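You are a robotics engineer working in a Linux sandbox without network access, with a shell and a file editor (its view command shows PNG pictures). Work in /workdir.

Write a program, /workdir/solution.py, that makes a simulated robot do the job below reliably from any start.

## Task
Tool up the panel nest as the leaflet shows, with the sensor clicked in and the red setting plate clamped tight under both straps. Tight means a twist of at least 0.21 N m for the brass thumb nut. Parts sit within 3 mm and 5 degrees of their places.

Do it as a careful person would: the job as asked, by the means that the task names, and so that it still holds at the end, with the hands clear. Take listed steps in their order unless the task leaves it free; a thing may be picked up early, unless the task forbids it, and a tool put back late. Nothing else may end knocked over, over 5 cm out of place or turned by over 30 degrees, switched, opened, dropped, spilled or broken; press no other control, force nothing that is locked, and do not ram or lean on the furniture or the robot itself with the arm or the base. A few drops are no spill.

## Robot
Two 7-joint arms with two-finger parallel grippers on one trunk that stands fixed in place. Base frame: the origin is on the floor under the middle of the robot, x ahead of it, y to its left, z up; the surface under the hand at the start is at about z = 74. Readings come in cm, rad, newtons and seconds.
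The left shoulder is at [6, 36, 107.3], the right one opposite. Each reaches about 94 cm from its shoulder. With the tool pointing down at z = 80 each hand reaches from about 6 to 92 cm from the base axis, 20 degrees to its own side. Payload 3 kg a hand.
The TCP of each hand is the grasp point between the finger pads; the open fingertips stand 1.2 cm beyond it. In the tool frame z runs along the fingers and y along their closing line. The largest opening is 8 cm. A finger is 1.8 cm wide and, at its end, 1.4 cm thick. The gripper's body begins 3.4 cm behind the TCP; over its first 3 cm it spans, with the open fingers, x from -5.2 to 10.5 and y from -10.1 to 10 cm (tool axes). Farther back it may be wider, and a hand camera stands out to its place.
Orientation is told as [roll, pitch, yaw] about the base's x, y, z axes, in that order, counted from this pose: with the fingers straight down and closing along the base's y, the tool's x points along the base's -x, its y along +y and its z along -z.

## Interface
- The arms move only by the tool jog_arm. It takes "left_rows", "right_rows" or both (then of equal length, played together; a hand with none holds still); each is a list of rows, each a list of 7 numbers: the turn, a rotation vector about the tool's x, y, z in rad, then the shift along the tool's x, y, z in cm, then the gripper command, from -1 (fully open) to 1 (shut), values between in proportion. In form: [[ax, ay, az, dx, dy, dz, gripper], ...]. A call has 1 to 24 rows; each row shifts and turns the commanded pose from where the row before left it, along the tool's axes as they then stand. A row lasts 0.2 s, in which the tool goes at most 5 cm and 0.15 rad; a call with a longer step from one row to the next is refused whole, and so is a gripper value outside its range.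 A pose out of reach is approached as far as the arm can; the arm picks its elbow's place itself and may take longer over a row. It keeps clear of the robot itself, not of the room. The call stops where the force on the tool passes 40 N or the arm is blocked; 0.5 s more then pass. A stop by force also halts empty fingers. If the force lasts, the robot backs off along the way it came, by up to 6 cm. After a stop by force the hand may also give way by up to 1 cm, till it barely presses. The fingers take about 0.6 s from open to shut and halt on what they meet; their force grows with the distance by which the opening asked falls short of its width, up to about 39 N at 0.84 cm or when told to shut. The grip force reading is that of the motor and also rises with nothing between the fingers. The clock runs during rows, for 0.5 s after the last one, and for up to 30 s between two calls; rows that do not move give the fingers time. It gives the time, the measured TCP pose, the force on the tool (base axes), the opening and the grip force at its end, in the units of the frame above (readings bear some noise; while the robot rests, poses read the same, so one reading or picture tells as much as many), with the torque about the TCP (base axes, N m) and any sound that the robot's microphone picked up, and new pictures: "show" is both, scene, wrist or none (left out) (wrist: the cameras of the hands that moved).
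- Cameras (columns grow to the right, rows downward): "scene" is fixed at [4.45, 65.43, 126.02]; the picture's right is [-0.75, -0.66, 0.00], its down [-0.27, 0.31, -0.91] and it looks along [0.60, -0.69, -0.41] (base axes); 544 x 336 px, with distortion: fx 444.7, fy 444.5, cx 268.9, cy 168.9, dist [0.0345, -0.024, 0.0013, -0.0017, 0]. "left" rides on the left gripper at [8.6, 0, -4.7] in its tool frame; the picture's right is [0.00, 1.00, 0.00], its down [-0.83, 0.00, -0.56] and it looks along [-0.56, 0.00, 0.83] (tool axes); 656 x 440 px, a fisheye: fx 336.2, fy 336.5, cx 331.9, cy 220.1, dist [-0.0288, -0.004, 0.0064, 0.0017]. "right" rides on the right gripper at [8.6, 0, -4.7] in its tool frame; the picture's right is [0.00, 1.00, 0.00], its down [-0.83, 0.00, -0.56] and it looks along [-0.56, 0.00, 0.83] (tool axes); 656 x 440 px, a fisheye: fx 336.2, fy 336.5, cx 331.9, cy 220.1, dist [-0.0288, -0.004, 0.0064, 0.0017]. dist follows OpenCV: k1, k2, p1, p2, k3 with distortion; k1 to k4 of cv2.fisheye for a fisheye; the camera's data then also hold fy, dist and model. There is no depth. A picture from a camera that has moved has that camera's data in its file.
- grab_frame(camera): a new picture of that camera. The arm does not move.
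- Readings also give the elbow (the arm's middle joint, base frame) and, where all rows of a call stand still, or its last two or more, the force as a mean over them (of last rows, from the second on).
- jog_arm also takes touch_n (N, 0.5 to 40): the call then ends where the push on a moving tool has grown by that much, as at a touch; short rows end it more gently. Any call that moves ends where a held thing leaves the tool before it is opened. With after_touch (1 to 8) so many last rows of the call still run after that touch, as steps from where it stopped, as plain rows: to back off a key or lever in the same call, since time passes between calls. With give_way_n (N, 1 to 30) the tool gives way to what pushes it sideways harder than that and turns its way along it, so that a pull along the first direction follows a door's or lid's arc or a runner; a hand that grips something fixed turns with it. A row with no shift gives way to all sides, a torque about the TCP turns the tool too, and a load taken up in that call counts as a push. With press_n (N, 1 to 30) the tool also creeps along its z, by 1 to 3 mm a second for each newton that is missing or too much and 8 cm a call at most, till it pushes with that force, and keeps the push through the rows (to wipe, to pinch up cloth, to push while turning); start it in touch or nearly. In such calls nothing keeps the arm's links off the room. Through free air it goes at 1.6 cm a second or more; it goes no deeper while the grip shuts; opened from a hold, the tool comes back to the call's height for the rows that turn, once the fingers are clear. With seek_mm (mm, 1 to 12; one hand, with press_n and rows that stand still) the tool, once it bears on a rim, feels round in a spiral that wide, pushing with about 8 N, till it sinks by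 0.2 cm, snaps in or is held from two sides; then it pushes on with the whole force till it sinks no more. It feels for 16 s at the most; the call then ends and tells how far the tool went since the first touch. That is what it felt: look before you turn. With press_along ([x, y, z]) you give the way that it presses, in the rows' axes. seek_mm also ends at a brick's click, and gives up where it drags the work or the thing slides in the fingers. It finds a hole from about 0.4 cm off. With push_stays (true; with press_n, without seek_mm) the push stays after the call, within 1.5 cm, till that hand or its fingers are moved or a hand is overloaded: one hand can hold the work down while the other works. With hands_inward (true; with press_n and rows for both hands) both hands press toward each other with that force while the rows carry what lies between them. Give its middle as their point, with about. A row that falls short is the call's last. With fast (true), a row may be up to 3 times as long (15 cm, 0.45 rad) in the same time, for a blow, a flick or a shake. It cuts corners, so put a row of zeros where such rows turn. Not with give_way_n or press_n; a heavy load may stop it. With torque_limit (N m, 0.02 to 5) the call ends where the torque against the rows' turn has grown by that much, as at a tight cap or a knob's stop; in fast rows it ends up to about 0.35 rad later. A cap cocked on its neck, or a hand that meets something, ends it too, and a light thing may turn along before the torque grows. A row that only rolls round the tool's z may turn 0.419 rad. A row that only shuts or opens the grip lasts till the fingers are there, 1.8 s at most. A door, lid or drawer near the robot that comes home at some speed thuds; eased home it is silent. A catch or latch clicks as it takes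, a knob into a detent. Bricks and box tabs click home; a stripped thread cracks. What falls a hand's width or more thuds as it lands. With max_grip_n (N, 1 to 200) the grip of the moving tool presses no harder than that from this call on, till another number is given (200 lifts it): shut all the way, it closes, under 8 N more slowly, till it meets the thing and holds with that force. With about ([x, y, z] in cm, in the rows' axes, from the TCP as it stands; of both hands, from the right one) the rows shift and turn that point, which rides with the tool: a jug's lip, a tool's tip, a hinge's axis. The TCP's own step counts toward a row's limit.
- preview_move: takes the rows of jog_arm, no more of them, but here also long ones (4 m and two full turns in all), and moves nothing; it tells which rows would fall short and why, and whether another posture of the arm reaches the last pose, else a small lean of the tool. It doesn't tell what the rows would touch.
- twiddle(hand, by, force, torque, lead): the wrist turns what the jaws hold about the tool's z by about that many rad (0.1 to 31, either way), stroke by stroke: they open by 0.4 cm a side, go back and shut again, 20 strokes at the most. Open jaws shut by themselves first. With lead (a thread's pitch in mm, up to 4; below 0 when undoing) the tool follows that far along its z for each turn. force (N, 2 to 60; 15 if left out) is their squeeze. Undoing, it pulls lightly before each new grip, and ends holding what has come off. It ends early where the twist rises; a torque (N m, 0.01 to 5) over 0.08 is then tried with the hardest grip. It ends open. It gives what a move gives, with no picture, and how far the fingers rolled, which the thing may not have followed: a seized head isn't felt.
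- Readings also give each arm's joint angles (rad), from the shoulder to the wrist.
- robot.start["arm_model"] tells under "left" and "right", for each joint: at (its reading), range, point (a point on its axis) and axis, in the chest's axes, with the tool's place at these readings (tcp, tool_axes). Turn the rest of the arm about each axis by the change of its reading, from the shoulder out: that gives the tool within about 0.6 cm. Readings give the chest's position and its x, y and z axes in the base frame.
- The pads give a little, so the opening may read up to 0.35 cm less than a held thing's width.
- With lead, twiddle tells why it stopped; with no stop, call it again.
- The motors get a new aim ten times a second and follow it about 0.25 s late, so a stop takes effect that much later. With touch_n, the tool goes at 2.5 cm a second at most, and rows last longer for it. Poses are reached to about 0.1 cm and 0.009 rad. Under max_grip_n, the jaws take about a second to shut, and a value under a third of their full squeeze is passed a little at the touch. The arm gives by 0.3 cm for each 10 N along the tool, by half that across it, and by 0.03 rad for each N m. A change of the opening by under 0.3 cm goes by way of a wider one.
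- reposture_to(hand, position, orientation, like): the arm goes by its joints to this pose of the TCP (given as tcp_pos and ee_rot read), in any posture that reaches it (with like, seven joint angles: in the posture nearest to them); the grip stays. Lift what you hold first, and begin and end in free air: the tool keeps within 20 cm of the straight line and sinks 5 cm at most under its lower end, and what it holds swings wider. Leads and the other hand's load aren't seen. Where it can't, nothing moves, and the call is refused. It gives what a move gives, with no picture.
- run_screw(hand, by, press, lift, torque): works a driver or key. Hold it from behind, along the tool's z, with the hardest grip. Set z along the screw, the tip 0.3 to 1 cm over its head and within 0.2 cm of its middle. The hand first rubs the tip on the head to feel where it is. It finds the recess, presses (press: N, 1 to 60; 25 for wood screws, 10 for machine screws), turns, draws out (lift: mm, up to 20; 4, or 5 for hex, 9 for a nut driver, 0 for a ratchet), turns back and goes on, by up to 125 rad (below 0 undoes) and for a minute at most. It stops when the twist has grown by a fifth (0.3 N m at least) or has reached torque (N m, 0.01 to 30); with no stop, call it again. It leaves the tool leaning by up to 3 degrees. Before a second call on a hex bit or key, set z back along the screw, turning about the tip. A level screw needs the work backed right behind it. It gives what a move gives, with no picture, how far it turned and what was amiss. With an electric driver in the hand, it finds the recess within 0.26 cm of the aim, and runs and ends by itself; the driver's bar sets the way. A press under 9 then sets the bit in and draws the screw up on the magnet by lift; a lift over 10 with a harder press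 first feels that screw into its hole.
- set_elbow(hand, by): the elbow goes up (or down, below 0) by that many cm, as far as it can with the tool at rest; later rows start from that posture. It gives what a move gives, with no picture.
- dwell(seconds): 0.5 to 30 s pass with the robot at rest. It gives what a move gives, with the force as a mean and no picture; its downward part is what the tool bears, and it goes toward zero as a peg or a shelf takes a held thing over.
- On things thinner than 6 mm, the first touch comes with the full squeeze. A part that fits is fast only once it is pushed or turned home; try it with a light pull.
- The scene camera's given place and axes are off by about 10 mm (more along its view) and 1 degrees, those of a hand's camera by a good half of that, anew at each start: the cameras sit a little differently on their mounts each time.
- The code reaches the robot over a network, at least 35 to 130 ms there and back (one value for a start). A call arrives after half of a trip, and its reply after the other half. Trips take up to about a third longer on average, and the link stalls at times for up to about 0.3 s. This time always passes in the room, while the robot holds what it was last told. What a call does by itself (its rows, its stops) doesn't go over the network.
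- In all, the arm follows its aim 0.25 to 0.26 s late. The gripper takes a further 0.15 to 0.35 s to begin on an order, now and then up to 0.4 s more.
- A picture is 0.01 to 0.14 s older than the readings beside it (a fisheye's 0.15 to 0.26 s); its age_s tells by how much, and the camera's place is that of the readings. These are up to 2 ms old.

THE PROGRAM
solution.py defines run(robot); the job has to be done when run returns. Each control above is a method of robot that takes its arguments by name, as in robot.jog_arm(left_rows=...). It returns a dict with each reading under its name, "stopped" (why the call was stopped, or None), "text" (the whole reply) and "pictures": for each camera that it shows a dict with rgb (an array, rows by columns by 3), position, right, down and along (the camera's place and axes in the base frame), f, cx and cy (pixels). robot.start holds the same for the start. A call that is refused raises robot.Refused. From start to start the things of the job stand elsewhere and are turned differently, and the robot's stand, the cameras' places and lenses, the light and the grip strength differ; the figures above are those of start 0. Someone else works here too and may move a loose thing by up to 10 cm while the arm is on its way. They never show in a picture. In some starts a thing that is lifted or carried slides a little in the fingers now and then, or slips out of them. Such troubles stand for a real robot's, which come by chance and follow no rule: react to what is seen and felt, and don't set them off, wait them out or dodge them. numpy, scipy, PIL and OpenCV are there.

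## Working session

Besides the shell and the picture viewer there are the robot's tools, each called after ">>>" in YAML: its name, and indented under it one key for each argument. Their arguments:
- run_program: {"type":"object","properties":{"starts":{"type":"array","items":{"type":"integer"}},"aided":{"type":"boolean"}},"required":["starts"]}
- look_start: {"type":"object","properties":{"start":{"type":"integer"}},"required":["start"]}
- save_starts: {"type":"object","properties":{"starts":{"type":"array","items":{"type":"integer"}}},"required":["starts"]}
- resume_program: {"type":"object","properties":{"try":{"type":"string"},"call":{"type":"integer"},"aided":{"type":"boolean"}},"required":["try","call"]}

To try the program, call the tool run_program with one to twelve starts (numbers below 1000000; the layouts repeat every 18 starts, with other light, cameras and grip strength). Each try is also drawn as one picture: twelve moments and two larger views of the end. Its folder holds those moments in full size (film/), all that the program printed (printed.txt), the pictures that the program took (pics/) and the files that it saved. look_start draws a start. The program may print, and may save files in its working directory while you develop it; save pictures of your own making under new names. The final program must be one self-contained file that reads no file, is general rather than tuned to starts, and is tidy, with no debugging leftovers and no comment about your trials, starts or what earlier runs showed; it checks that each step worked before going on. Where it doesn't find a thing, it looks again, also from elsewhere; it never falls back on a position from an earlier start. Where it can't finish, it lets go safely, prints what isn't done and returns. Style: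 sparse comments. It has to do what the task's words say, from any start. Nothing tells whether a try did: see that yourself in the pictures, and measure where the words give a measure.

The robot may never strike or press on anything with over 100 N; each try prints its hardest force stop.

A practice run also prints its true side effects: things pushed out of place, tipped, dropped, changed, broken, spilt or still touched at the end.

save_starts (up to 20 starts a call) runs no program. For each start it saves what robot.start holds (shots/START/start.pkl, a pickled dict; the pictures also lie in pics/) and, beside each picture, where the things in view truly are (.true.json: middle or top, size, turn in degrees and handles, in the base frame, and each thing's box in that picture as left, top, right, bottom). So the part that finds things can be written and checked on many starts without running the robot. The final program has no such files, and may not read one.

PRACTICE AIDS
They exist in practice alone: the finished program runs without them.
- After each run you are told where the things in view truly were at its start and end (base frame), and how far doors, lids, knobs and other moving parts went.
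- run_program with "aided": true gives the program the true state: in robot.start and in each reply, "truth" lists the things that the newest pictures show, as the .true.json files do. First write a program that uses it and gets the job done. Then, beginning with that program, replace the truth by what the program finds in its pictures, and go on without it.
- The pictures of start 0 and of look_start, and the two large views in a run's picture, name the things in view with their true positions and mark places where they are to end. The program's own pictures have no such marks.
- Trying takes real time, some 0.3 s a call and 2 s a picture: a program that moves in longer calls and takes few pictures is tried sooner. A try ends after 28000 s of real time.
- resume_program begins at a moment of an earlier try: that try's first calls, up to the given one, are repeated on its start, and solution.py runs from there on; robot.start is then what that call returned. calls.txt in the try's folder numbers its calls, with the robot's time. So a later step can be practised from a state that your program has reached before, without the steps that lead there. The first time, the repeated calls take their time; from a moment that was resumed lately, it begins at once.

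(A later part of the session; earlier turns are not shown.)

```bash
cd /workdir && cat src/f_* src/g_* src/h_*
```

```text
# ---------------------------------------------------------------- the arms

HAND = Kind("hand", "pale", [
    Solid([(a * x, b * y, z) for x, y, z in ((2.0, 10.2, -3.4), (2.2, 10.4, -10), (3.1, 3.2, -7.5), (3.2, 3.2, -11.5))
           for a, b in product((1, -1), repeat=2)]),
    box((-5.2, -2.9), (-1.55, 1.55), (-8, -4.4)),
    Solid([(x, y, z) for x, z in ((7.4, -6.1), (9.3, -4.7), (11, -7), (9.2, -8.5), (3, -9.5)) for y in (-1.4, 1.4)]),
    rod(4.6, -22, -11.5), box((-3, 3), (0, 9), (-17, -11.5))], spacing=0.4)


@lru_cache(200)
def jaws(opening):
    return Kind("jaws", "dark", fingers(opening))


def tool_pose(p, yaw=0.0, pitch=0.0):
    return pose(turn(Z * yaw) @ turn(Y * pitch) @ DOWN, p)


def viewpoint(target, distance, yaw, pitch, sight):
    """The hand's pose from which its camera has the target at `sight` in the picture."""
    T = tool_pose((0, 0, 0), yaw, pitch)
    return shifted(T, target - apply(T @ CAMERA_MOUNT, unit([*sight, 1]) * distance))


def lean_of(T):
    return swing(-Z, T[:3, 2])


def yaw_of(T):
    return heading(turn(-lean_of(T)) @ T[:3, :3] @ DOWN)


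def way(A, B, step, laps=0, eased=False):
    """Poses from A on to B; with laps = 1 the hand turns the long way round."""
    spin = wrap(yaw_of(B) - yaw_of(A))
    spin -= laps * np.copysign(2 * PI, spin)
    lean, yaw, sway, shift = lean_of(A), yaw_of(A), lean_of(B) - lean_of(A), B[:3, 3] - A[:3, 3]
    length = max(norm(shift) / step, (abs(spin) + norm(sway)) / 0.145)
    steps = [0.4, *np.ones(int(max(0, length - 0.45))), 0.6, 0.3, 0.15] if eased else np.ones(int(length) + 1)
    return [pose(turn(lean + f * sway) @ turn(Z * (yaw + f * spin)) @ DOWN, A[:3, 3] + f * shift)
            for f in np.cumsum(steps) / sum(steps)]


class Arm:
    def __init__(self, robot, side):
        self.robot, self.side = robot, side
        self.outward = 1 if side == "left" else -1
        model = robot.start["arm_model"][side]
        chest = pose(np.array(robot.start["chest axes"], float).T, robot.start["chest position"])
        self.zero, self.limits = np.array(model["at"]), np.array(model["range"])
        self.pivots, self.axes = apply(chest, model["point"]), unit(np.array(model["axis"]) @ chest[:3, :3].T)
        self.zero_tool = chest @ pose(np.array(model["tool_axes"], float).T, model["tcp"])
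        self.rest = tool_pose((42, 50 * self.outward, 102), 0, 0.2)
        self.mount, self.grip = CAMERA_MOUNT, -1.0
        self.held = None  # the part in the fingers, posed in the tool's frame
        self.partner, self.heard = None, ""
        self.read(robot.start)

    def read(self, reply):
        def get(name):
            return np.array(reply[f"{self.side}_{name}"], float)
        self.T = pose(Rotation.from_euler("xyz", get("ee_rot")).as_matrix() @ DOWN, get("tcp_pos"))
        self.force, self.moment, self.joints = get("force"), get("moment"), get("joint angles")
        self.opening = float(get("opening"))

    @property
    def load(self):
        return Thing(self.held.kind, self.T @ self.held.T)

    @property
    def resting(self):
        return norm((self.T - self.rest)[:3, 3]) < 3

    def chain(self, joints):
        """The tool's pose, and each joint's pivot and axis."""
        R, p, pivots, axes = np.eye(3), np.zeros(3), [], []
        for pivot, axis, change in zip(self.pivots, self.axes, joints - self.zero):
            pivots.append(R @ pivot + p)
            axes.append(R @ axis)
            R = R @ turn(axis * change)
            p = pivots[-1] - R @ pivot
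        return pose(R, p) @ self.zero_tool, np.array(pivots), np.array(axes)

    def follow(self, joints, poses):
        """The joint angles with which the arm passes through the poses, or None where it cannot."""
        passed = []
        for T in poses:
            for _ in range(10):
                now, pivots, axes = self.chain(joints)
                miss = np.r_[(T[:3, 3] - now[:3, 3]) / 40, cv2.Rodrigues(T[:3, :3] @ now[:3, :3].T)[0].ravel()]
                if norm(miss) < 0.01:
                    break
                J = np.hstack([cross(axes, now[:3, 3] - pivots) / 40, axes]).T
                joints = joints + J.T @ np.linalg.solve(J @ J.T + 0.002 * np.eye(6), miss)
            else:
                return None
            passed.append(joints)
        return np.array(passed)

    def slack(self, joints):
        """How far the joints stay from their stops, and the elbow from being stretched."""
        return min((joints - self.limits[:, 0]).min(), (self.limits[:, 1] - joints).min(), joints[..., 3].min() - 0.55)

    def posture(self, T):
        """The joint angles for a pose, coming from the arm's first posture, or None."""
        unspun = pose(turn(lean_of(T)) @ DOWN, T[:3, 3])
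        passed = self.follow(self.zero, way(self.zero_tool, unspun, 5)[::-3][::-1])
        if passed is None:
            return None
        joints, middle = passed[-1].copy(), self.limits[6].mean()
        joints[6] = middle + wrap(joints[6] + yaw_of(T) * np.sign(self.axes[6, 2]) - middle)
        return joints if self.slack(joints) > 0.12 else None

    def bulk(self, joints):
        """Middles of balls of about 6 cm radius: seven that fill the links, four that fill the hand."""
        T, pivots, _ = self.chain(joints)
        return np.vstack([np.linspace(pivots[3], pivots[4], 5),
                          apply(T, [(0, 0, -23), (0, 0, -17), (0, -7, -7), (0, 7, -7), (0, 0, -4), (7, 0, -8)])])

    def order(self, control, **arguments):
        try:
            reply = getattr(self.robot, control)(**arguments)
        except self.robot.Refused as refusal:
            raise Refusal(refusal) from None
        self.read(reply)
        self.partner.read(reply)
        self.heard += str(reply.get("heard", ""))
        for arm in (self, self.partner):
            if arm.held and arm.opening < 0.3:
                part, arm.held = arm.load, None
                raise Lost(f"the {part.kind.name} slipped out of the fingers", part.middle)
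        return reply

    def jog(self, rows, **options):
        rows = [[*map(float, row), self.grip] for row in rows]
        reply = self.order("jog_arm", **{self.side + "_rows": rows}, **options)
        if reply["stopped"] and not options.keys() & {"touch_n", "press_n", "torque_limit"}:
            raise Trouble(reply["stopped"])
        return reply

    def wait(self, rows=2, **options):
        return self.jog(np.zeros((rows, 6)), **options)

    def move(self, T, step=4.8, laps=0, **options):
        """Goes straight to the pose; tells whether a touch ended the move before that."""
        poses = [self.T] + way(self.T, T, step, laps, eased=step > 2)
        rows = [np.r_[turn_of(D), D[:3, 3]] for D in (inv(a) @ b for a, b in zip(poses, poses[1:]))]
        for first in range(0, len(rows), 24):
            if self.jog(rows[first:first + 24], **options)["stopped"]:
                return True
        if norm(self.T[:3, 3] - T[:3, 3]) > 1.5 or norm(turn_of(inv(self.T) @ T)) > 0.1:
            raise Trouble(f"the {self.side} arm fell short of its aim")
        return False

    def settle(self, T):
        for _ in range(3):
            if norm(self.T[:3, 3] - T[:3, 3]) > 0.12 or norm(turn_of(inv(self.T) @ T)) > 0.015:
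                if self.move(T, 0.4, touch_n=5):
                    raise Trouble(f"the {self.side} hand touched something")

    def unwind(self):
        """Goes by the joints to the resting pose, in the arm's plainest posture."""
        self.order("reposture_to", hand=self.side, position=self.rest[:3, 3].tolist(),
                   orientation=Rotation.from_matrix(self.rest[:3, :3] @ DOWN).as_euler("xyz").tolist(),
                   like=self.posture(self.rest).tolist())

    def press(self, force, **options):
        """Pushes straight down."""
        return self.wait(5, press_n=force, press_along=(-self.T[2, :3]).tolist(), **options)

    def set_opening(self, opening):
        self.grip = float(np.clip(1 - opening / 4, -1, 1))
        for _ in range(3):
            before = self.opening
            self.wait(3)
            if abs(self.opening - opening) < 0.15 or abs(self.opening - before) < 0.03:
                break

    def look(self):
        return View(self, self.wait(1, show="wrist")["pictures"][self.side])


# ---------------------------------------------------------------- ways to hold a part

def all_round(z, width, cost=0.0):
    return [((0, 0, z), across, width, cost) for across in circle(1, 0, n=24)[:12]]


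# the point between the pads, the closing direction, the width there, and how unwelcome the grip is
GRIPS = {
    SENSOR: all_round(0.5, 1.6) + all_round(-0.5, 1.0),
    SHOE: all_round(0.6, 1.7) + all_round(-0.55, 0.8),
    LOCATOR: [((-0.3, -0.3, 1), unit(X - Y), 4.2, 0.2), ((-0.3, 0.6, 1), X, 3.0, 0), ((0.6, -0.3, 1), Y, 3.0, 0),
              ((0.6, -1.25, 1), X, 1.2, 0), ((-1.25, 0.6, 1), Y, 1.2, 0), ((0.6, 0.6, 1), Z, 2.0, 0.1)],
    PLATE: all_round(2.4, 2.5),
    RISER: all_round(1.5, 2.0),
    STRAP: [((x, 0, 0.5), across, width, 0.2 * abs(x - 1.4)) for x in (-0.4, 0.5, 1.4, 2.5, 3.6)
            for across, width in ((Y, 2.0), (Z, 1.0))] + [((1.6, 0, 0.5), X, 6.0, 0.6)],
    NUT: all_round(1.2, 2.8),
}
PAD, PAD_SIZE, TIP_GAP = 0.34, 0.87, 0.18  # the pads' middle along the tool, their half size, room at their tips
OPENINGS = (1.2, 0.0), (0.6, 0.4)  # how much wider than a part the fingers open, and how unwelcome that is


@dataclass
class Grasp:
    T: np.ndarray  # the tool in the part's frame
    width: float
    opening: float
    skew: float = 0.0  # the angle by which the closing fingers right the part
    rough: bool = False

    def on(self, T):
        """The hand's pose for taking a part that has the pose T."""
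        return T @ self.T @ turned(pose(), self.skew * X, 0.7 * Z)


def pinches(thing):
    """Grips across a part from any side, whatever its shape: only good for moving it out of a tight spot."""
    for across, aside in product(circle(1, 0, n=36)[:18] @ thing.T[:3, :3], (0, 0.5, -0.5)):
        reach = (thing.kind.corners - thing.kind.middle) @ across
        at = thing.kind.middle + across * (reach.min() + reach.max()) / 2 + aside * cross(across, thing.T[2, :3])
        if np.ptp(reach) < 6.8:
            yield at, across, round(np.ptp(reach), 1), 2 * abs(aside)


def grasps(thing, ground=None, rough=False):
    """(cost, grasp) for each way to take the part: from above where it lies on a ground, else by its top."""
    up = Z if ground is None else thing.T[2, :3]
    spin = turn(Z * np.arctan2(up[1], up[0])) if thing.kind.round and not rough else np.eye(3)
    for (at, across, width, cost), side in product(pinches(thing) if rough else GRIPS[thing.kind], (1, -1)):
        y = side * spin @ across
        if abs(y @ up) > 0.42:
            continue
        for pitch in np.arange(1 if ground is None else 32) * PI / 16:
            z = turn(y * pitch) @ (-up if rough else -Z if abs(y[2]) < 0.5 else X)
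            axes, lean = np.c_[cross(y, z), y, z], angle(z, -up)
            if lean > 1.05:
                continue
            free = at if rough else pad_above(np.array(at, float), axes, width, np.sign(at[2]) * Z, TIP_GAP)
            slope = np.arctan2(y @ up, -z @ up)
            for raised, skew in product((0, 0.3) if ground is None else (0, 0.5, 1.0, 1.4, 1.9),
                                        (0, slope / 2, slope) if abs(slope) > 0.15 else (0,)):
                floor = 0 if ground is None else ground + 0.1 - thing.T[2, 3]
                pad = pad_above(free, axes @ turn(skew * X), width, up, floor + TIP_GAP + raised)
                off_middle = abs((pad - at) @ axes).max()
                if off_middle < 0.9 and not (raised and np.allclose(pad, free)):
                    awkward = cost + 0.5 * lean + 0.3 * (abs(np.sin(2 * pitch)) + off_middle + raised) + 4 * abs(skew)
                    for more, dearer in OPENINGS:
                        opening = width + more + abs(skew)
                        yield awkward + dearer, Grasp(pose(axes, pad - PAD * z), width, opening, skew, rough)


def pad_above(pad, axes, width, normal, height):
    """The pads' middle, moved in their own plane until the fingertips stay above a plane."""
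    share = normal @ axes
    depth = abs(share) @ (PAD_SIZE, width / 2 + 2, PAD_SIZE)
    flat = normal - share[1] * axes[:, 1]
    return pad + max(0, height + depth - normal @ pad) * flat / max(0.25, flat @ flat)


def hands_apart(first, second):
    """How near a second hand gets to the first one's fingers and body while it comes to a part and the first leaves."""
    points = apply(second.T, np.vstack([jaws(second.width).skin, jaws(second.opening).skin, HAND.skin]))
    in_the_way = [Thing(kind, first.T) for kind in (jaws(first.width), jaws(first.width + 1.2), HAND)]
    gaps = np.full(3, np.inf)
    for distance, along in product((0, 0.7, 1.5, 2.5, 4, 6), (-second.T[:3, 2], first.T[:3, 2])):
        if gaps.min() > 0:
            gaps = np.minimum(gaps, [thing.gap(points + distance * along) for thing in in_the_way])
    return min(gaps[:2]), gaps[2]


def alike_poses(kind, T):
    """The poses that are as good as T for such a part."""
    count = 24 if kind.round else 2 if kind is PLATE else 1
    return [T @ pose(turn(Z * 2 * PI * n / count)) for n in range(count)]


def upward(T):
    """The steepest way up along which the fingers keep their distance from what is between them."""
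    return unit(Z - T[2, 1] * T[:3, 1])


def cheapest(options, surcharge):
    """Of (cost, item) pairs, the one whose cost with the item's surcharge is about the least."""
    best = np.inf, None
    for cost, item in sorted(options, key=lambda option: option[0]):
        if cost > best[0] - 0.15:
            break
        best = min(best, (cost + surcharge(item), item), key=lambda option: option[0])
    return best


# ---------------------------------------------------------------- moving and looking about the bench

class Crew:
    """Both arms, with what they have seen of the bench."""

    def __init__(self, robot):
        self.arms = left, right = Arm(robot, "left"), Arm(robot, "right")
        left.partner, right.partner = right, left
        self.bench, self.surveyed = None, False

    def arms_for(self, point):
        """Both arms; first the one on the point's side, or near the middle the one that is at work."""
        return sorted(self.arms, key=lambda arm: 30 * arm.resting - arm.outward * point[1])

    def strain(self, arm, T, opening, room=0.0):
        """How awkward it is to bring the hand down to that pose; infinite where it cannot be done."""
        tips, gap = apply(T, jaws(round(opening, 1)).skin), self.bench.gap
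        if gap(tips, horizon=0.2 + room) < 0.06 + room:
            return np.inf
        body = gap(apply(T, HAND.skin), horizon=1.3 + room) - room
        if body < 0.3:
            return np.inf
        passing = gap(tips + np.outer((0.5, 1.4, 2.5), upward(T))[:, None], horizon=0.6)
        joints = arm.posture(T) if passing > 0.06 + min(room, 0) else None
        if joints is None or gap(arm.bulk(joints)[:7], horizon=7) < 6.5:
            return np.inf
        return ramp(passing, 0.5, 0.05) + 0.5 * ramp(body, 1.2, 0.3) + 0.6 * ramp(arm.slack(joints), 0.4, 0.12)

    def passable(self, arm, corners, laps):
        """Whether the arm can go through these poses, clear of everything."""
        points = [HAND.skin, jaws(round(arm.opening, 1)).skin]
        points = np.vstack(points + ([apply(arm.held.T, arm.held.kind.skin)] if arm.held else []))
        beside = arm.partner.bulk(arm.partner.joints)
        joints = arm.joints
        apart = min(13, norm(arm.bulk(joints)[:, None] - beside).min() - 0.5)
        for A, B in zip([arm.T] + corners, corners):
            across, spin = norm((B - A)[:2, 3]), norm(turn_of(inv(A) @ B))
            clearance = 0.05 if across < 0.5 and spin < 0.05 else 1.0
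            floor = self.bench.level + (4.0 if across > 5 else 0.0)
            for T in way(A, B, 1.6, laps * (spin > 0.05)):
                swept = apply(T, points)
                if swept[:, 2].min() < floor or self.bench.gap(swept, horizon=1.1) < clearance:
                    return False
            passed = arm.follow(joints, way(A, B, 4.8, laps * (spin > 0.05)))
            if passed is None or arm.slack(passed) < min(0.05, arm.slack(arm.joints) - 0.02):
                return False
            for joints in passed:
                bulk = arm.bulk(joints)
                if norm(bulk[:, None] - beside).min() < apart or self.bench.gap(bulk[:7], horizon=7) < 6:
                    return False
        return True

    def try_routes(self, arm, T):
        """Goes to the pose, straight or else up, across and down; tells whether a way was free."""
        routes = [[T]]
        for height in self.bench.level + np.array([7, 9, 11, 14, 19, 28]):
            routes.append([shifted(P, Z * max(0, height - P[2, 3])) for P in (arm.T, T)] + [T])
        for (A, B, _), yaw in product(routes[4:], (0, -PI / 2, PI / 2)):
            routes.append([A, tool_pose((46, arm.outward * 22, self.bench.level + 24), yaw), B, T])
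        for route, laps in product(routes, (0, 1)):
            corners = [B for A, B in zip([arm.T] + route, route) if not np.allclose(A, B)]
            if self.passable(arm, corners, laps):
                for corner in corners:
                    arm.move(corner, laps=laps * (norm(turn_of(inv(arm.T) @ corner)) > 0.05))
                return True
        return False

    def travel(self, arm, T):
        if not self.try_routes(arm, T):
            self.park(arm)
            if not self.try_routes(arm, T):
                raise Trouble(f"no free way for the {arm.side} arm")

    def park(self, arm):
        """Takes the arm aside, and unwinds it."""
        if arm.resting:
            return
        if not self.try_routes(arm, arm.rest):
            arm.move(pose(arm.T, (*arm.T[:2, 3], arm.rest[2, 3])), 0.5, touch_n=8)
            arm.unwind()
        elif abs(arm.joints - arm.posture(arm.rest)).max() > 0.5:
            with suppress(Refusal):
                arm.unwind()

    def look(self, arm):
        view = arm.look()
        view.fixtures = self.bench.fixtures
        return view

    def survey(self, offset):
        """Finds the nest and the leaflet, sets the cameras true by the nest's holes, and lists the parts."""
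        views = []
        for arm in self.arms:
            arm.move(pose(arm.T, (*arm.T[:2, 3], arm.rest[2, 3])))
            arm.move(arm.rest)
        for arm in self.arms:
            for x, y in ((66, 46), (66, 14), (42, 14)):
                arm.move(pose(arm.rest, offset + (x, y * arm.outward, arm.rest[2, 3])))
                views.append(arm.look())
            arm.move(arm.rest)
            views.append(arm.look())
        matches = [match_holes(find_rings(view, np.array([62, 0, 76.0]), 30, 0.1)) for view in views]
        if not any(matches):
            raise Trouble("the nest was not found")
        self.set_true(views, max(filter(None, matches), key=lambda match: len(match[0]))[2])
        for arm in self.arms:
            for distance, yaw, pitch, sight in ((20, 1.4, -0.6, (0, 0)), (18, 0, -0.3, (0.3, 0)),
                                                (15, -0.6, 0, (0, 0)), (19, -1.4, -0.6, (0, 0)),
                                                (19, -2.6, 0.1, (-0.2, -0.2))):
                T = viewpoint(self.bench.nest[:3, 3], distance, yaw * arm.outward, pitch, sight)
                if self.strain(arm, T, arm.opening, 1.2) < np.inf:
                    with suppress(Trouble):
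                        self.travel(arm, T)
                        views.append(arm.look())
            self.park(arm)
        self.set_true(views, self.bench.nest)
        self.bench.update(views, apply(self.bench.nest, (3, 0, 0)), (36, 63))
        self.surveyed = True

    def set_true(self, views, nest):
        self.bench = Bench(calibrate(views, self.arms, nest))
        self.bench.find_leaflet(views[:8])

    def close_views(self, arm, point, distance, earlier):
        """Two more pictures of a place, from new sides."""
        self.park(arm.partner)
        around = point + circle(0.8, -0.5, n=5)
        screens = [thing for thing in self.bench.things() if norm(thing.middle - point) > 1.2]
        views = list(earlier)

        def drawback(T):
            eye = apply(T, CAMERA_MOUNT[:3, 3])
            hidden = sum((thing.entry(eye, around - eye) < 0.98).mean() for thing in in_line(screens, eye, point, 1))
            alike = sum(ramp(angle(eye - point, view.eye - point), 0.7, 0.2) for view in views)
            return 1.5 * hidden + 2 * alike + self.strain(arm, T, arm.opening, 1.2)

        for sight in ((0.45, -0.3), (-0.45, -0.05)):
            _, T = cheapest([(0.25 * abs(spin) + abs(pitch) + 0.1 * more,
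                              viewpoint(point, distance + more, yaw_of(arm.T) + spin, pitch, sight))
                             for spin, pitch, more in product(np.arange(-3, 3.1, 0.5), (0, -0.35, 0.3), (0, 7))],
                            drawback)
            if T is None:
                raise Trouble(f"the {arm.side} hand cannot look there")
            self.travel(arm, T)
            views.append(self.look(arm))
        return views

    def views_of(self, point, distance=16, earlier=()):
        first, second = self.arms_for(point)
        try:
            return self.close_views(first, point, distance, earlier)
        except Trouble:
            return self.close_views(second, point, distance, earlier)

    def inspect(self, point, span=8, distance=16, earlier=()):
        """Looks closely at a place and brings the parts there up to date."""
        views = self.views_of(point, distance, earlier)
        self.bench.update(views, point, (span, span))
        return views
```

```bash
cd /workdir && cat src/i_*
```

```text
# ---------------------------------------------------------------- handling the parts

# how far above its seat a part can first touch something
MOUTH = {SENSOR: 1.0, SHOE: 1.1, LOCATOR: 1.0, PLATE: 0.8, RISER: 4.6, STRAP: 2.5, NUT: 0.7}

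SPARE = 0.1  # room kept in hand when a later step is planned
STAND_OFF = pose(p=-15 * Z)  # from where a hand comes to take a part from the other one

# ways to put a part back on the bench: its side that goes down, the tilt from which it still settles so, the cost
LANDINGS = {
    SENSOR: [(-Z, 0.0, 0.0), (Z, 0.3, 1.0)],
    SHOE: [(-Z, 0.0, 0.0), (Z, 0.3, 1.0)],
    LOCATOR: [(unit([0.17, 0.17, -0.97]), 0.38, 0.0), (X, 0.5, 1.5), (Y, 0.5, 1.5)],
    PLATE: [(-Z, 0.0, 0.0)],
    RISER: [(-Z, 0.4, 0.0), (Z, 0.4, 0.0)],
    STRAP: [(-Z, 0.5, 0.0)],
    NUT: [(-Z, 0.25, 0.0)],
}


class Hands(Crew):
    """Plans and carries out the single handling steps."""

    def __init__(self, robot):
        super().__init__(robot)
        self.dice, self.setbacks = np.random.default_rng(0), 0

    def effort(self, arm, T):
        """A small cost for turning the hand; after setbacks also chance, so that other ways get their turn."""
        return 0.04 * abs(wrap(yaw_of(T) - yaw_of(arm.T))) + 0.25 * max(0, self.setbacks - 1) * self.dice.random()

    def taking(self, arm, thing, sequel, rough=False):
        """The best grasp on a loose part, given the cost of what is to follow: (cost, grasp)."""
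        def surcharge(grasp):
            strain = self.strain(arm, grasp.on(thing.T), grasp.opening)
            if np.isinf(strain):
                return strain
            shape = (grasp.T[2] if thing.kind.round else grasp.T).round(2).tobytes()
            if shape not in known:
                known[shape] = sequel(arm, thing.kind, grasp, SPARE)[0]
            return strain + known[shape]

        known, ground = {}, self.bench.ground(thing.middle, [thing])
        return cheapest([(cost + self.effort(arm, thing.T @ grasp.T), grasp)
                         for cost, grasp in grasps(thing, ground, rough)], surcharge)

    def seating(self, arm, kind, grasp, room):
        """The best way to seat a part held like that: (cost, (its pose there, place, opening to let go))."""
        options = []
        for place, (more, dearer) in product([place for place in self.bench.wanted if place.kind is kind], OPENINGS):
            for T in alike_poses(kind, place.T):
                lean = norm(lean_of(T @ grasp.T))
                if lean < 1.0:
                    cost = 0.5 * lean + dearer + self.effort(arm, T @ grasp.T)
                    options.append((cost, (T, place, grasp.width + more)))
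        return cheapest(options, lambda seat: self.strain(arm, shifted(seat[0] @ grasp.T, 0.1 * Z), seat[2], room))

    def laying(self, arm, kind, grasp, room):
        """The best pose in which to put a part held like that on a free spot: (cost, (pose, opening to let go))."""
        spot, options = self.bench.free_spot(arm.outward, kind.radius), []
        for down, tolerance, cost in LANDINGS[kind] + [(grasp.T[:3, 2], 0.0, 3.0)]:
            towards = swing(down, grasp.T[:3, 2])
            for tilt, yaw in product({0, tolerance / 2, tolerance}, np.arange(12) * PI / 6):
                R = turn(Z * yaw) @ turn(swing(turn(unit(towards) * tilt) @ down, -Z))
                T = kind.resting(R, spot, self.bench.level + 0.1)
                lean = norm(lean_of(T @ grasp.T))
                if lean < 1.1:
                    options.append((cost + tilt + 0.5 * lean + self.effort(arm, T @ grasp.T), (T, grasp.width + 1.6)))
        return cheapest(options, lambda landing: self.strain(arm, landing[0] @ grasp.T, landing[1], room))

    def passing(self, giver, kind, grasp, room):
        """The best way to pass a part held like that to the other hand: (cost, (its pose, the other's grasp))."""
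        def surcharge(option):
            T, second = option
            return self.strain(giver, T @ grasp.T, grasp.width, 1.0 + room) + max(
                self.strain(giver.partner, T @ second.T @ D, second.opening, 1.0 + room) for D in (pose(), STAND_OFF))

        options = []
        for cost, second in grasps(Thing(kind, pose())):
            if second.opening < second.width + 1 or second.T[2, 3] < 1.2:
                continue
            fingers_gap, body_gap = hands_apart(grasp, second)
            if min(fingers_gap, body_gap - 0.4) < 0.1 + room:
                continue
            cost += 0 if kind.round else min(3, self.seating(giver.partner, kind, second, SPARE)[0])
            R = turn(swing(second.T[:3, 2] - grasp.T[:3, 2], giver.outward * Y))
            for roll, height in product(np.arange(12) * PI / 6, (10, 13)):
                T = pose(turn(Y * roll) @ R, (42, 0, self.bench.level + height))
                lean = max(norm(lean_of(T @ grasp.T)), norm(lean_of(T @ second.T)))
                if lean < 1.7:
                    options.append((cost + 0.3 * (lean + ramp(body_gap, 1.5, 0.6) + (height > 10)), (T, second)))
        return cheapest(options, surcharge)

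    def pick(self, arm, thing, grasp, views):
        self.park(arm.partner)
        T = grasp.on(thing.T)
        rise = upward(T)
        clear = apply(thing.T, thing.kind.corners)[:, 2].max() - apply(T, jaws(1.0).corners)[:, 2].min()
        self.travel(arm, shifted(T, (clear + 2.2) * rise))
        arm.set_opening(grasp.opening)
        arm.move(shifted(T, (clear + 0.7) * rise), 1.0)
        view, others = self.look(arm), self.bench.things([thing])
        fit = refine(thing, views + [view], others, (0.15, 0.12), LEVEL_MOVES[:2 if thing.kind.round else 3])
        check = refine(fit, [view], others, (0.15, 0.1, 0.07), LEVEL_MOVES)
        if check.score < FAINT or norm(check.middle - fit.middle) > 0.35:
            raise Lost(f"the {thing.kind.name} is no longer where it was", thing.middle)
        T = grasp.on(fit.T)
        arm.settle(shifted(T, (clear + 0.2) * rise))
        self.close_on(arm, thing.kind, T, grasp)
        self.bench.loose.remove(thing)
        arm.move(shifted(arm.T, 4 * Z), 1.0)
        self.see_held(arm)

    def close_on(self, arm, kind, T, grasp):
        """Goes the last bit to the part, feeling for obstacles, and shuts the fingers on it."""
        nearly = shifted(T, 0.4 * unit((arm.T - T)[:3, 3]))
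        if (arm.move(nearly, 0.25, touch_n=5) or arm.move(T, 0.1, touch_n=4)) and norm((arm.T - T)[:3, 3]) > 0.3:
            raise Trouble(f"the fingers met something on their way to the {kind.name}")
        arm.set_opening(0)
        if not (0.5 if grasp.rough else grasp.width - 0.4) < arm.opening < grasp.width + 0.2 + 2 * abs(grasp.skew):
            raise Trouble(f"the fingers did not get hold of the {kind.name}")
        miss = inv(arm.T) @ T
        arm.held = Thing(kind, pose(turn(Y * turn_of(miss)), miss[:3, 3] * (1, 0, 1)) @ inv(grasp.T))

    def see_held(self, arm, more_views=()):
        """Looks how the part sits in the fingers; tells whether it has slid or turned by much."""
        views, load = [self.look(arm), *more_views], arm.load
        others = self.bench.things() + [Thing(jaws(round(arm.opening + 0.1, 1)), arm.T)] * len(more_views)
        y = arm.T[:3, 1]
        down = -upward(arm.T) if abs(y[2]) < 0.9 else arm.T[:3, 2]
        freedoms = [np.r_[down, 0, 0, 0], np.r_[cross(y, load.middle - apply(arm.T, 0.7 * Z)), y],
                    np.r_[cross(y, down), 0, 0, 0]] + [np.r_[0, 0, 0, load.T[:3, 2]]] * (load.kind in (LOCATOR, PLATE))
        fit = Thing(load.kind, load.T, agreement(load, views, others))
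        starts = [(1, 0, 0), (2, 0, 0), (4, 0, 0), *product((2, 4), (0, 0.4), (0, -0.25, 0.25, -0.5, 0.5))]
        for count, slide, pitch in starts:
            if fit.score < 0.8 - 0.2 * bool(slide or pitch):
                guess = Thing(load.kind, shifted(turned(load.T, pitch * y, load.middle), slide * down))
                guess = refine(guess, views, others, (0.3, 0.2, 0.15, 0.1, 0.07), freedoms[:count])
                if guess.score > max(FAINT, fit.score + 0.05 * count):
                    fit = guess
        arm.held = Thing(load.kind, inv(arm.T) @ fit.T, fit.score)
        return norm(fit.middle - load.middle) + 8 * fit.twist_from(load.T) > 0.3

    def planned(self, plan, arm):
        """What the plan makes of the part as it now sits in the fingers."""
        grasp = Grasp(inv(arm.held.T), round(arm.opening + 0.1, 1), arm.opening)
        for room in (0, -SPARE):
            _, choice = plan(arm, arm.held.kind, grasp, room)
            if choice is not None:
                return choice
        raise Trouble(f"the {arm.held.kind.name} sits badly in the fingers")

    def bring(self, arm, plan, height):
        """Carries the part to that height over its planned pose, with a new plan whenever it shifts on the way."""
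        for _ in range(4):
            choice = self.planned(plan, arm)
            self.travel(arm, shifted(choice[0], height * Z) @ inv(arm.held.T))
            if not self.see_held(arm):
                return choice
        raise Trouble(f"the {arm.held.kind.name} keeps shifting in the fingers")

    def let_go(self, arm, opening, away):
        arm.held = None
        arm.set_opening(opening)
        arm.move(shifted(arm.T, away), 1.0)

    def put_down(self, arm):
        goal, opening = self.bring(arm, self.laying, 4.5)
        T = goal @ inv(arm.held.T)
        if not arm.move(shifted(T, 0.8 * Z), 0.3, touch_n=4):
            arm.move(shifted(T, -0.3 * Z), 0.08, touch_n=2)
        self.bench.loose.append(arm.load)
        self.let_go(arm, opening, 4 * upward(arm.T))

    def hand_over(self, giver):
        taker, kind = giver.partner, giver.held.kind
        meeting, grasp = self.bring(giver, self.passing, 0)
        self.travel(taker, meeting @ grasp.T @ STAND_OFF)
        try:
            taker.set_opening(grasp.opening)
            taker.move(giver.load.T @ grasp.T @ pose(p=-3.5 * Z), 2.5)
            self.see_held(giver, [self.look(taker)])
            taker.settle(giver.load.T @ grasp.T @ pose(p=-2.1 * Z))
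            self.close_on(taker, kind, giver.load.T @ grasp.T, grasp)
            self.let_go(giver, giver.opening + 1.2, -6 * giver.T[:3, 2])
        finally:
            if not taker.held:
                taker.set_opening(grasp.opening)
            taker.move(meeting @ grasp.T @ STAND_OFF, 2.5)
        self.park(giver)
        self.see_held(taker)

    def seat(self, arm):
        """Puts the held part into one of the wanted places, lets go and looks whether it is there."""
        kind = arm.held.kind

        def above(height):
            return shifted(goal, height * Z) @ inv(arm.held.T)

        def short():
            return arm.load.T[2, 3] - goal[2, 3]

        for _ in range(3):
            goal, place, opening = self.bring(arm, self.seating, MOUTH[kind] + 1.4)
            arm.settle(above(MOUTH[kind] + 0.5))
            arm.heard = ""
            if not arm.move(above(MOUTH[kind] - 0.4), 0.1, touch_n=3):
                arm.move(above(-0.25), 0.12, touch_n=4)
            if short() > 0.15:
                arm.press(8, seek_mm=4)
            if short() < max(0.3, MOUTH[kind] - 0.6):
                break
            arm.move(shifted(arm.T, (MOUTH[kind] + 1.4 - short()) * Z), 1.0)
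        else:
            raise Trouble(f"the {kind.name} did not go in")
        if kind is SENSOR and "snap" not in arm.heard:
            arm.press(16)
        self.let_go(arm, opening, 4 * Z)
        self.bench.check_place(place, [self.look(arm)])
        if place in self.bench.wanted:
            self.inspect(place.middle)
        if place in self.bench.wanted:
            raise Lost(f"the {kind.name} was not seen in its place", place.middle)
```

```bash
cd /workdir && cat src/j_*; cat dev/build.sh dev/z_debug.py dev/chaos.py dev/ed.py dev/st.py dev/load.py
```

```text
# ---------------------------------------------------------------- the job

NUT_START, NUT_SEAT, LEAD = 3.9, 3.1, 1.25  # a nut's height on the first thread and on the strap; the pitch in mm
NUT_GRIP, NUT_OPENING = 1.7 * Z, 4.2
SNUG, PROOF, HARD = 0.08, 0.25, 0.38  # twists in N m: a nut meets its strap, is surely tight, is turned no further
MOST_STEPS, MOST_SETBACKS = 110, 12


class Job(Hands):
    def __init__(self, robot):
        super().__init__(robot)
        self.to_search, self.tight, self.clicked = [], [], False
        self.doubt = False  # whether the parts in the nest are to be looked over

    def places(self, kind):
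        def at(x, y, z=0.0, quarters=0):
            return Thing(kind, self.bench.nest @ pose(turn(Z * quarters * PI / 2), (x, y, z)))

        corners = (1, 1), (-1, 1), (-1, -1), (1, -1)
        return {SENSOR: [at(0, 0)],
                SHOE: [at(2.0 * a, 3.4 * b) for a, b in corners],
                LOCATOR: [at(4.525 * a, 6.025 * b, 0, n) for n, (a, b) in enumerate(corners)],
                PLATE: [at(0, 0, 1.2)],
                RISER: [at(0, side * STUD_AT) for side in (1, -1)],
                STRAP: [at(0, side * STUD_AT, 2.1, -side) for side in (1, -1)],
                NUT: [at(0, side * STUD_AT, NUT_START) for side in (1, -1)]}[kind]

    def plan_search(self, where=None):
        """Lists where to look for a missing part: round where it was lost, then all over the bench."""
        places = apply(self.bench.nest, list(product((-27, -13, 1, 15), np.arange(-56, 57, 16), (-1,))))
        places += self.dice.uniform(-3, 3, 3) * (1, 1, 0)
        centre = self.bench.nest[:3, 3] if where is None else np.r_[where[:2], self.bench.ground(where) + 1]
        self.to_search = [(place, 16, 20) for place in sorted(places, key=lambda place: norm(place - centre))]
        if where is not None:
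            self.to_search[:0] = (centre, 12, 16), (centre, 25, 25)

    def loose(self, kind):
        return [thing for thing in self.bench.loose if thing.kind is kind]

    def placed(self, kind):
        return [thing for thing in self.bench.placed if thing.kind is kind]

    def unfilled(self, kind):
        return [place for place in self.places(kind) if not any(map(place.same_as, self.bench.placed))]

    def search(self, kind):
        while self.to_search and len(self.loose(kind)) < len(self.bench.wanted):
            with suppress(Trouble):
                self.inspect(*self.to_search.pop(0))

    def advance(self, kind):
        """Brings one part of that kind into its place, or at least nearer to that."""
        if not self.loose(kind):
            self.plan_search()
            raise Trouble(f"no loose {kind.name} was found")
        chance = 30 * (self.setbacks > 2)
        self.handle(*self.examine(min(self.loose(kind), key=lambda thing: norm(thing.middle - self.bench.nest[:3, 3])
                                      + chance * self.dice.random())))

    def examine(self, thing):
        """The part as it shows in new, close views, and those views."""
        kind, middle, views, thing = thing.kind, thing.middle, [], None
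        while len(views) < 4 and not (thing and thing.score > SURE):
            views = self.inspect(middle, earlier=views)
            thing = min((thing for thing in self.loose(kind) if norm(thing.middle - middle) < 3.5),
                        key=lambda thing: norm(thing.middle - middle), default=None)
        if not thing:
            raise Lost(f"the {kind.name} is no longer where it was", middle)
        return thing, views

    def handle(self, thing, views):
        best = np.inf, None, None, None
        for (extra, sequel), (rank, arm) in product(((0, self.seating), (1.2, self.passing), (2, self.laying)),
                                                    enumerate(self.arms_for(thing.middle))):
            if extra + 0.8 * rank + 0.5 < best[0]:
                cost, grasp = self.taking(arm, thing, sequel)
                best = min(best, (extra + cost, arm, grasp, sequel), key=lambda plan: plan[0])
        _, arm, grasp, sequel = best
        if grasp is None:
            return self.make_room(thing, views)
        self.pick(arm, thing, grasp, views)
        if sequel == self.laying:
            return self.put_down(arm)
        if sequel == self.passing:
            self.hand_over(arm)
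            arm = arm.partner
        self.seat(arm)

    def make_room(self, thing, views):
        """Moves a part that the fingers cannot get at properly, or else a neighbour of it, to a free spot."""
        near = [other for other in self.bench.loose if other.gap(thing.middle[None], 6) < 5]
        near.sort(key=lambda other: norm(other.middle - thing.middle))
        for other, rough, arm in product(near, (False, True), self.arms_for(thing.middle)):
            _, grasp = self.taking(arm, other, self.laying, rough)
            if grasp:
                self.pick(arm, other, grasp, views)
                return self.put_down(arm)
        raise Trouble(f"the fingers cannot get at the {thing.kind.name}")

    def review(self):
        """Looks whether the parts that show are still in their places; a strap that has turned is set straight."""
        views, fine = self.views_of(apply(self.bench.nest, 2 * Z), 19), True
        for place in [thing for thing in self.bench.placed if thing.kind is not NUT and not self.bench.covered(thing)]:
            if not self.bench.at_place(place, views).fills(place):
                fit = self.bench.at_place(place, self.views_of(place.middle, 14))
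                if not fit.fills(place):
                    fine = False
                    if place.kind is STRAP and fit.score > LIKELY and fit.twist_from(place.T) < 0.6:
                        self.straighten(place)
                    else:
                        self.bench.placed.remove(place)
        self.doubt = not fine

    def reach_down(self, point, opening, yaws=np.arange(12) * PI / 6):
        """Brings a hand, pointing straight down, over the point; gives it with its pose at the point."""
        for arm in self.arms_for(point):
            poses = [tool_pose(point, yaw) for yaw in yaws]
            _, T = cheapest([(self.effort(arm, T), T) for T in poses],
                            lambda T: self.strain(arm, shifted(T, 0.15 * Z), opening))
            if T is not None:
                self.park(arm.partner)
                self.travel(arm, shifted(T, 3.5 * Z))
                arm.set_opening(opening)
                arm.settle(shifted(T, 2 * Z))
                return arm, T
        raise Trouble("no hand can get there")

    def click_sensor(self):
        if not any("snap" in arm.heard for arm in self.arms):
            arm, T = self.reach_down(apply(self.bench.nest, 2.2 * Z), 0.0)
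            arm.move(shifted(T, -0.2 * Z), 0.12, touch_n=4)
            arm.press(18)
            home = "snap" in arm.heard or abs(arm.T[2, 3] - T[2, 3]) < 0.1
            self.let_go(arm, 0.0, 4 * Z)
            arm.set_opening(4)
            if not home:
                raise Trouble("the sensor did not click in")
        self.clicked = True

    def straighten(self, strap):
        """Pinches the strap's nose between fingers that stand in line with its place."""
        arm, T = self.reach_down(apply(strap.T, (3.4, 0, 1.5)), 6.5, heading(strap.T) + np.array([0, PI]))
        if not arm.move(T, 0.15, touch_n=4):
            arm.set_opening(0)
            arm.move(T, 0.1)
        self.let_go(arm, 4.0, 4 * Z)
        self.tight.clear()

    def over_nut(self, nut):
        arm, T = self.reach_down(apply(nut.T, NUT_GRIP), NUT_OPENING)
        if arm.move(T, 0.25, touch_n=5):
            raise Trouble("the fingers met something beside the thumb nut")
        return arm

    def twiddle(self, arm, nut, by, force, torque):
        """Turns the nut on; tells whether the twist rose to the torque."""
        arm.settle(tool_pose(apply(nut.T, NUT_GRIP), yaw_of(arm.T)))
        reply = arm.order("twiddle", hand=arm.side, by=by, force=force, torque=torque, lead=LEAD)
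        return "twist" in str(reply["stopped"])

    def run_down(self, nut):
        """Turns a nut until it is felt and seen to bear on its strap."""
        arm = self.over_nut(nut)
        for _ in range(9):
            snug = self.twiddle(arm, nut, 15.5, 15, SNUG)
            self.bench.placed.remove(nut)
            expected = Thing(NUT, pose(nut.T, (*nut.T[:2, 3], arm.T[2, 3] - NUT_GRIP[2])))
            nut = refine(expected, [self.look(arm)], self.bench.things(), freedoms=[np.r_[Z, 0, 0, 0]])
            if nut.score < FAINT:
                raise Lost("the thumb nut is not on its stud", nut.middle)
            self.bench.placed.append(nut)
            if snug and self.is_down(nut):
                return self.let_go(arm, NUT_OPENING, 4 * Z)
        raise Trouble("the thumb nut did not run down")

    def is_down(self, nut):
        return nut.T[2, 3] - self.bench.nest[2, 3] < NUT_SEAT + 0.15

    def tighten(self, nut):
        """Turns the nut hard, then tries whether it stands a twist beyond the one asked for."""
        arm = self.over_nut(nut)
        for _ in range(6):
            self.twiddle(arm, nut, 1.2, 60, HARD)
            if self.twiddle(arm, nut, 0.7, 60, PROOF):
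                self.tight.append(nut)
                self.doubt = True
                return self.let_go(arm, NUT_OPENING, 4 * Z)
        raise Trouble("the thumb nut did not come tight")

    def take_stock(self):
        """Notes which places are to be filled next; gives their kind."""
        due = [kind for kind in KINDS if self.unfilled(kind)]
        kind = due[0] if due else None
        if due != self.bench.due:
            self.plan_search()
            self.doubt = True
        self.bench.due, self.bench.wanted = due, self.unfilled(kind) if due else []
        return kind

    def step(self):
        """Does what is due next."""
        if not self.surveyed:
            return self.survey(min(self.setbacks, 2) * self.dice.uniform((-3, -3, -2), (2, 3, 0)))
        for arm in self.arms:
            if arm.held:
                self.park(arm.partner)
                return (self.put_down, self.put_down, self.seat, self.hand_over)[self.setbacks % 4](arm)
        self.search(self.take_stock())
        kind = self.take_stock()
        for plate in self.loose(PLATE):
            if self.bench.ground(plate.middle, [plate]) > self.bench.level + 1.8:
                return self.make_room(*self.examine(plate))
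        if self.doubt and self.bench.placed:
            return self.review()
        if kind is not SENSOR and not self.clicked:
            return self.click_sensor()
        if kind:
            return self.advance(kind)
        slack = min((nut for nut in self.placed(NUT) if nut not in self.tight), key=self.is_down)
        return self.tighten(slack) if self.is_down(slack) else self.run_down(slack)

    def undone(self):
        if not self.surveyed:
            return ["the nest was not found"]
        faults = {f"{len(self.unfilled(kind))} x {kind.name} not in place": self.unfilled(kind) for kind in KINDS}
        faults.update({"the sensor is not clicked in": not self.clicked, "a thumb nut is not tight": len(self.tight) < 2,
                       "the last check is not passed": self.doubt})
        return [fault for fault, applies in faults.items() if applies]

    def recover(self, trouble):
        """Gets both hands clear of the bench."""
        if isinstance(trouble, Lost):
            self.plan_search(trouble.where)
            self.doubt = True
        for arm in self.arms:
            with suppress(Trouble):
                if not arm.held and arm.grip == 1:
                    arm.set_opening(arm.opening + 1.0)
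                if arm.T[2, 3] < self.bench.level + 10:
                    arm.move(shifted(arm.T, 5 * (Z if arm.held else upward(arm.T))), 1.0)

    def leave(self):
        """Sets down whatever is still held and takes both hands away."""
        for arm in self.arms:
            with suppress(Trouble):
                if arm.held:
                    arm.move(shifted(arm.T, (self.bench.level - arm.load.lowest) * Z), 0.2, touch_n=3)
                    self.let_go(arm, arm.opening + 1.2, 6 * Z)
        for arm in self.arms * 2:
            with suppress(Trouble):
                self.park(arm)

    def run(self):
        for _ in range(MOST_STEPS):
            if not self.undone() or self.setbacks > MOST_SETBACKS:
                break
            try:
                self.step()
                self.setbacks = 0
            except Exception as trouble:
                print("Setback:", trouble)
                self.setbacks += 1
                if self.bench:
                    self.recover(trouble)
        if self.bench:
            self.leave()
        print("Not done: " + "; ".join(self.undone()) if self.undone() else "The nest is tooled up and clamped.")


def run(robot):
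    Job(robot).run()
#!/bin/sh
cd /workdir
if [ "$1" = final ]; then cat src/*.py > solution.py; else cat src/*.py dev/z_debug.py $1 > solution.py; fi
python -c "import solution" && wc -l solution.py; rm -rf __pycache__


# ---- development only
import pickle as _pk, time as _tm, builtins as _bi, traceback as _tb
np.set_printoptions(precision=2, suppress=True, linewidth=200)
_LOG = []
def _log(*a):
    _LOG.append(' '.join(str(x) for x in a))
def print(*a):
    if a[1:] and isinstance(a[1], Exception) and not isinstance(a[1], Trouble): _log(_tb.format_exc()); a = ('BUG', *a)
    _log('##', *a); _bi.print(_REC.n if _REC else '', *[str(x)[:110] for x in a])
_REC = None
class _Rec:
    def __init__(s, robot): s.r, s.start, s.Refused, s.calls, s.n = robot, robot.start, robot.Refused, [], 0
    def __getattr__(s, name):
        def f(**kw):
            s.n += 1
            try: rep = getattr(s.r, name)(**kw)
            except s.Refused as e:
                s.calls.append((name, kw, str(e))); _log(s.n, name, 'REFUSED', e); raise
            s.calls.append((name, kw, _strip(rep)))
            side = kw.get('hand') or ('left' if 'left_rows' in kw else 'right')
            rows = kw.get(side + '_rows')
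            opts = {k: (np.round(v, 2).tolist() if isinstance(v, (list, float)) else v) for k, v in kw.items() if not k.endswith('_rows') and k not in ('hand', 'press_along')}
            extra = [l for l in rep['text'].split('\n') if not l.startswith(('left_', 'right_', 'time_s', 'chest', 'truth')) and 'pics/' not in l and 'joints allow' not in l and l.strip()]
            g = lambda k: np.array(rep.get(f'{side}_{k}', 0))
            _log(s.n, '%.0fs' % rep.get('time_s', 0), side[0].upper(), name if name != 'jog_arm' else '%dr' % len(rows), opts or '', g('tcp_pos'), g('ee_rot'), 'F', g('force').round(0), 'Mz', g('moment').ravel()[-1], 'o', g('opening'), '|'.join(extra)[:700])
            return rep
        return f
def _strip(rep):
    rep = dict(rep); rep['pictures'] = {k: {a: b for a, b in p.items() if a != 'rgb'} for k, p in (rep.get('pictures') or {}).items()}
    return rep
def _brief(x):
    if isinstance(x, Thing): return f'{x.kind.name}{x.middle} t{np.degrees(x.tilt):.0f} s{x.score:.2f}'
    if isinstance(x, Arm): return x.side
    if isinstance(x, Kind): return x.name
    if isinstance(x, Grasp): return f'G(p{x.T[:3,3]} y{x.T[:3,1]} z{x.T[:3,2]} w{x.width} o{x.opening:.1f})'
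    if isinstance(x, View): return 'v'
    if isinstance(x, np.ndarray): return str(x[:3, 3] if x.shape == (4, 4) else x)
    if isinstance(x, (list, tuple)): return '(' + ','.join(map(_brief, x[:4])) + ')'
    if isinstance(x, float): return '%.2f' % x
    return 'f' if callable(x) else str(x)
def _trace(cls, name):
    f = getattr(cls, name)
    def g(self, *a, **k):
        _log('>', name, *map(_brief, a)); t = _tm.process_time()
        before = a[0].held if name == 'see_held' else None
        r = f(self, *a, **k); t = _tm.process_time() - t
        if before:
            h = a[0].held; _log('  held moved', h.middle - before.middle, np.degrees(turn_of(h.T @ inv(before.T))).round(1), 'mid', h.middle, 'score %.2f' % h.score)
        elif r is not None or t > 5: _log('<', name, _brief(r), '%.0fs' % t)
        return r
    setattr(cls, name, g)
for _n in 'survey inspect taking pick see_held seat let_go hand_over put_down tighten review recover run_down straighten click_sensor make_room'.split():
    if hasattr(Job, _n): _trace(Job, _n)
_run = run
def run(robot):
    global _REC
    _REC = _Rec(robot)
    try: _run(_REC)
    except Exception:
        _log(_tb.format_exc()); raise
    finally:
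        if not getattr(robot, 'is_replay', False) is True:
            open('log.txt', 'w').write('\n'.join(_LOG) + '\n')
            _pk.dump((_strip(robot.start), _REC.calls), open('rec.pkl', 'wb'))

# development only: drops parts on purpose to exercise the recovery
_jog, _drops = Arm.jog, {}
def _chaos_jog(self, rows, **options):
    global _dice
    if '_dice' not in globals(): _dice = np.random.default_rng(int(self.robot.start['pictures']['left']['rgb'].sum()))
    if self.held and not self.partner.held and not options and len(rows) >= 4 and np.abs(rows).max() > 0.3 \
            and _drops.get(self.held.kind, 0) < 1 + (self.held.kind in (SHOE, RISER)) and _dice.random() < 0.013 * len(rows):
        _drops[self.held.kind] = _drops.get(self.held.kind, 0) + 1
        k = _dice.integers(len(rows)); g = 1 - (self.opening + 0.8) / 4; print('CHAOS', self.held.kind.name)
        self.robot.jog_arm(**{self.side + '_rows': [[*map(float, r), 1.0 if i < k else g] for i, r in enumerate(rows)]})
        self.robot.jog_arm(**{self.side + '_rows': [[0.0] * 6 + [g]] * 3})
        rows = np.zeros((8, 6))
    return _jog(self, rows, **options)
Arm.jog = _chaos_jog
_seat, _turned = Job.let_go, []
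def _crooked(self, arm, opening, away):
    if arm.held and arm.held.kind is STRAP and not _turned and arm.load.T[2, 3] > 77.5:
        _turned.append(1)
    elif _turned == [1] and self.placed(NUT) and self.tight and not arm.held:
        _turned.append(2); _seat(self, arm, opening, away); print('CHAOS strap')
        s = [t for t in self.placed(STRAP) if norm(t.middle - self.tight[0].middle) > 5][0]
        return self.straighten(Thing(STRAP, s.T @ pose(turn(Z * 0.16))))
    return _seat(self, arm, opening, away)
Job.let_go = _crooked
def ed(name, *pairs):
    import glob
    p = glob.glob(f'/workdir/src/{name}*.py')[0] if '/' not in name else name
    s = open(p).read()
    for a, b in zip(pairs[::2], pairs[1::2]):
        assert s.count(a) == 1, (s.count(a), a)
        s = s.replace(a, b)
    open(p, 'w').write(s)
exec(open('/workdir/dev/load.py').read())
sys.path.insert(0,'/workdir/dev'); from rp import record
def state(run,n):
    """a Job as it stood after call n (bench from the last look at or before n)"""
    start,calls=record(run)
    class R: pass
    r=R(); r.start=start; J=Job(r); L=looks(run)
    o=[o for o in L if o['n']<=n][-1]; J.bench=o['B']
    for a in J.arms:
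        a.read(calls[n-1][2])
        m=[o for o in L if o['n']<=n and o['view'].arm.side==a.side]
        if m:
            a.mount=m[-1]['view'].arm.mount
            if m[-1] is o: a.held=o['held']
    return J,L
import pickle, glob, sys, time
for f in sorted(glob.glob('/workdir/src/[a-y]_*.py')): exec(compile(open(f).read(), f, 'exec'))
np.set_printoptions(precision=3, suppress=True, linewidth=200)
class FA:
    def __init__(s, side, mount): s.side, s.mount = side, mount
def mkview(d, arms):
    a = arms[d['side']]; a.T, a.opening = d['tool'], d['opening']
    v = View(a, d['pic']); v.truth = d.get('truth'); return v
def load(s):
    D = pickle.load(open(f'/workdir/runs/007_start{s}/data.pkl', 'rb'))
    arms = {k: FA(k, m) for k, m in D['mounts'].items()}
    D['views'] = [mkview(d, arms) for d in D['views']]
    D['close'] = [(t, [mkview(d, arms) for d in vs]) for t, vs in D['close']]
    D['arms'] = arms
    return D
STARTS = [0, 4, 8, 11, 13, 14, 15, 16]
def save(rows, f='/workdir/pics/a.png'):
    R = []
    for r in rows:
        h = max(i.shape[0] for i in r); R.append(np.hstack([cv2.copyMakeBorder(np.ascontiguousarray(i), 0, h - i.shape[0], 0, 3, 0) for i in r]))
    w = max(i.shape[1] for i in R); cv2.imwrite(f, np.vstack([cv2.copyMakeBorder(i, 0, 3, 0, w - i.shape[1], 0) for i in R])[..., ::-1])
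NAMES={'gloss sensor':SENSOR,'lifter shoe':SHOE,'corner locator':LOCATOR,'setting plate':PLATE,'clamp riser':RISER,'strap clamp':STRAP,'brass thumb nut':NUT}
def centre(t):
    c=t.kind.corners; return apply(t.T,(c.min(0)+c.max(0))/2)
def draw(t,v,others=(),size=None,sc=3,at=None,text=None):
    u=v.project(t.middle if at is None else at); size=size or int(2.6*t.kind.radius*v.focal[0]/norm(t.middle-v.eye))+6
    if sc>20: sc=sc/size
    M=np.array([[sc,0,-(u[0]-size/2)*sc],[0,sc,-(u[1]-size/2)*sc]])
    im=cv2.warpAffine(v.rgb,M,(int(round(size*sc)),int(round(size*sc))),flags=cv2.INTER_CUBIC)
    _,sorts,px,_=contour(t,v,others)
    for s,p in zip(sorts,px@M[:,:2].T+M[:,2]):
        cv2.circle(im,(int(round(p[0])),int(round(p[1]))),1,[(255,0,0),(0,255,0),(255,0,255)][s],-1)
    cv2.putText(im,text or '%.2f'%agreement(t,[v],others),(2,12),0,.45,(255,255,0),1)
    return im
def fixtures(N):
    return [Thing(NEST,N),Thing(RACKS,N)]+[Thing(STUD,N@pose(p=(0,s*STUD_AT,0))) for s in (1,-1)]
KN={k.name:k for k in KINDS}
def looks(run):
    out=pickle.load(open(f'/workdir/runs/{run}/looks.pkl','rb'))
    for o in out:
        d=o['view']; o['view']=v=mkview(d,{d['side']:FA(d['side'],d['mount'])})
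        o['B']=B=Bench(o['nest']); B.fixtures.append(Thing(LEAFLET,o['leaflet'])); v.fixtures=B.fixtures
        B.loose=[Thing(KN[n],T) for n,T in o['loose']]; B.placed=[Thing(KN[n],T) for n,T in o['placed']]
        if o['held']: o['held']=Thing(KN[o['held'][0]],o['held'][1])
    return out
```

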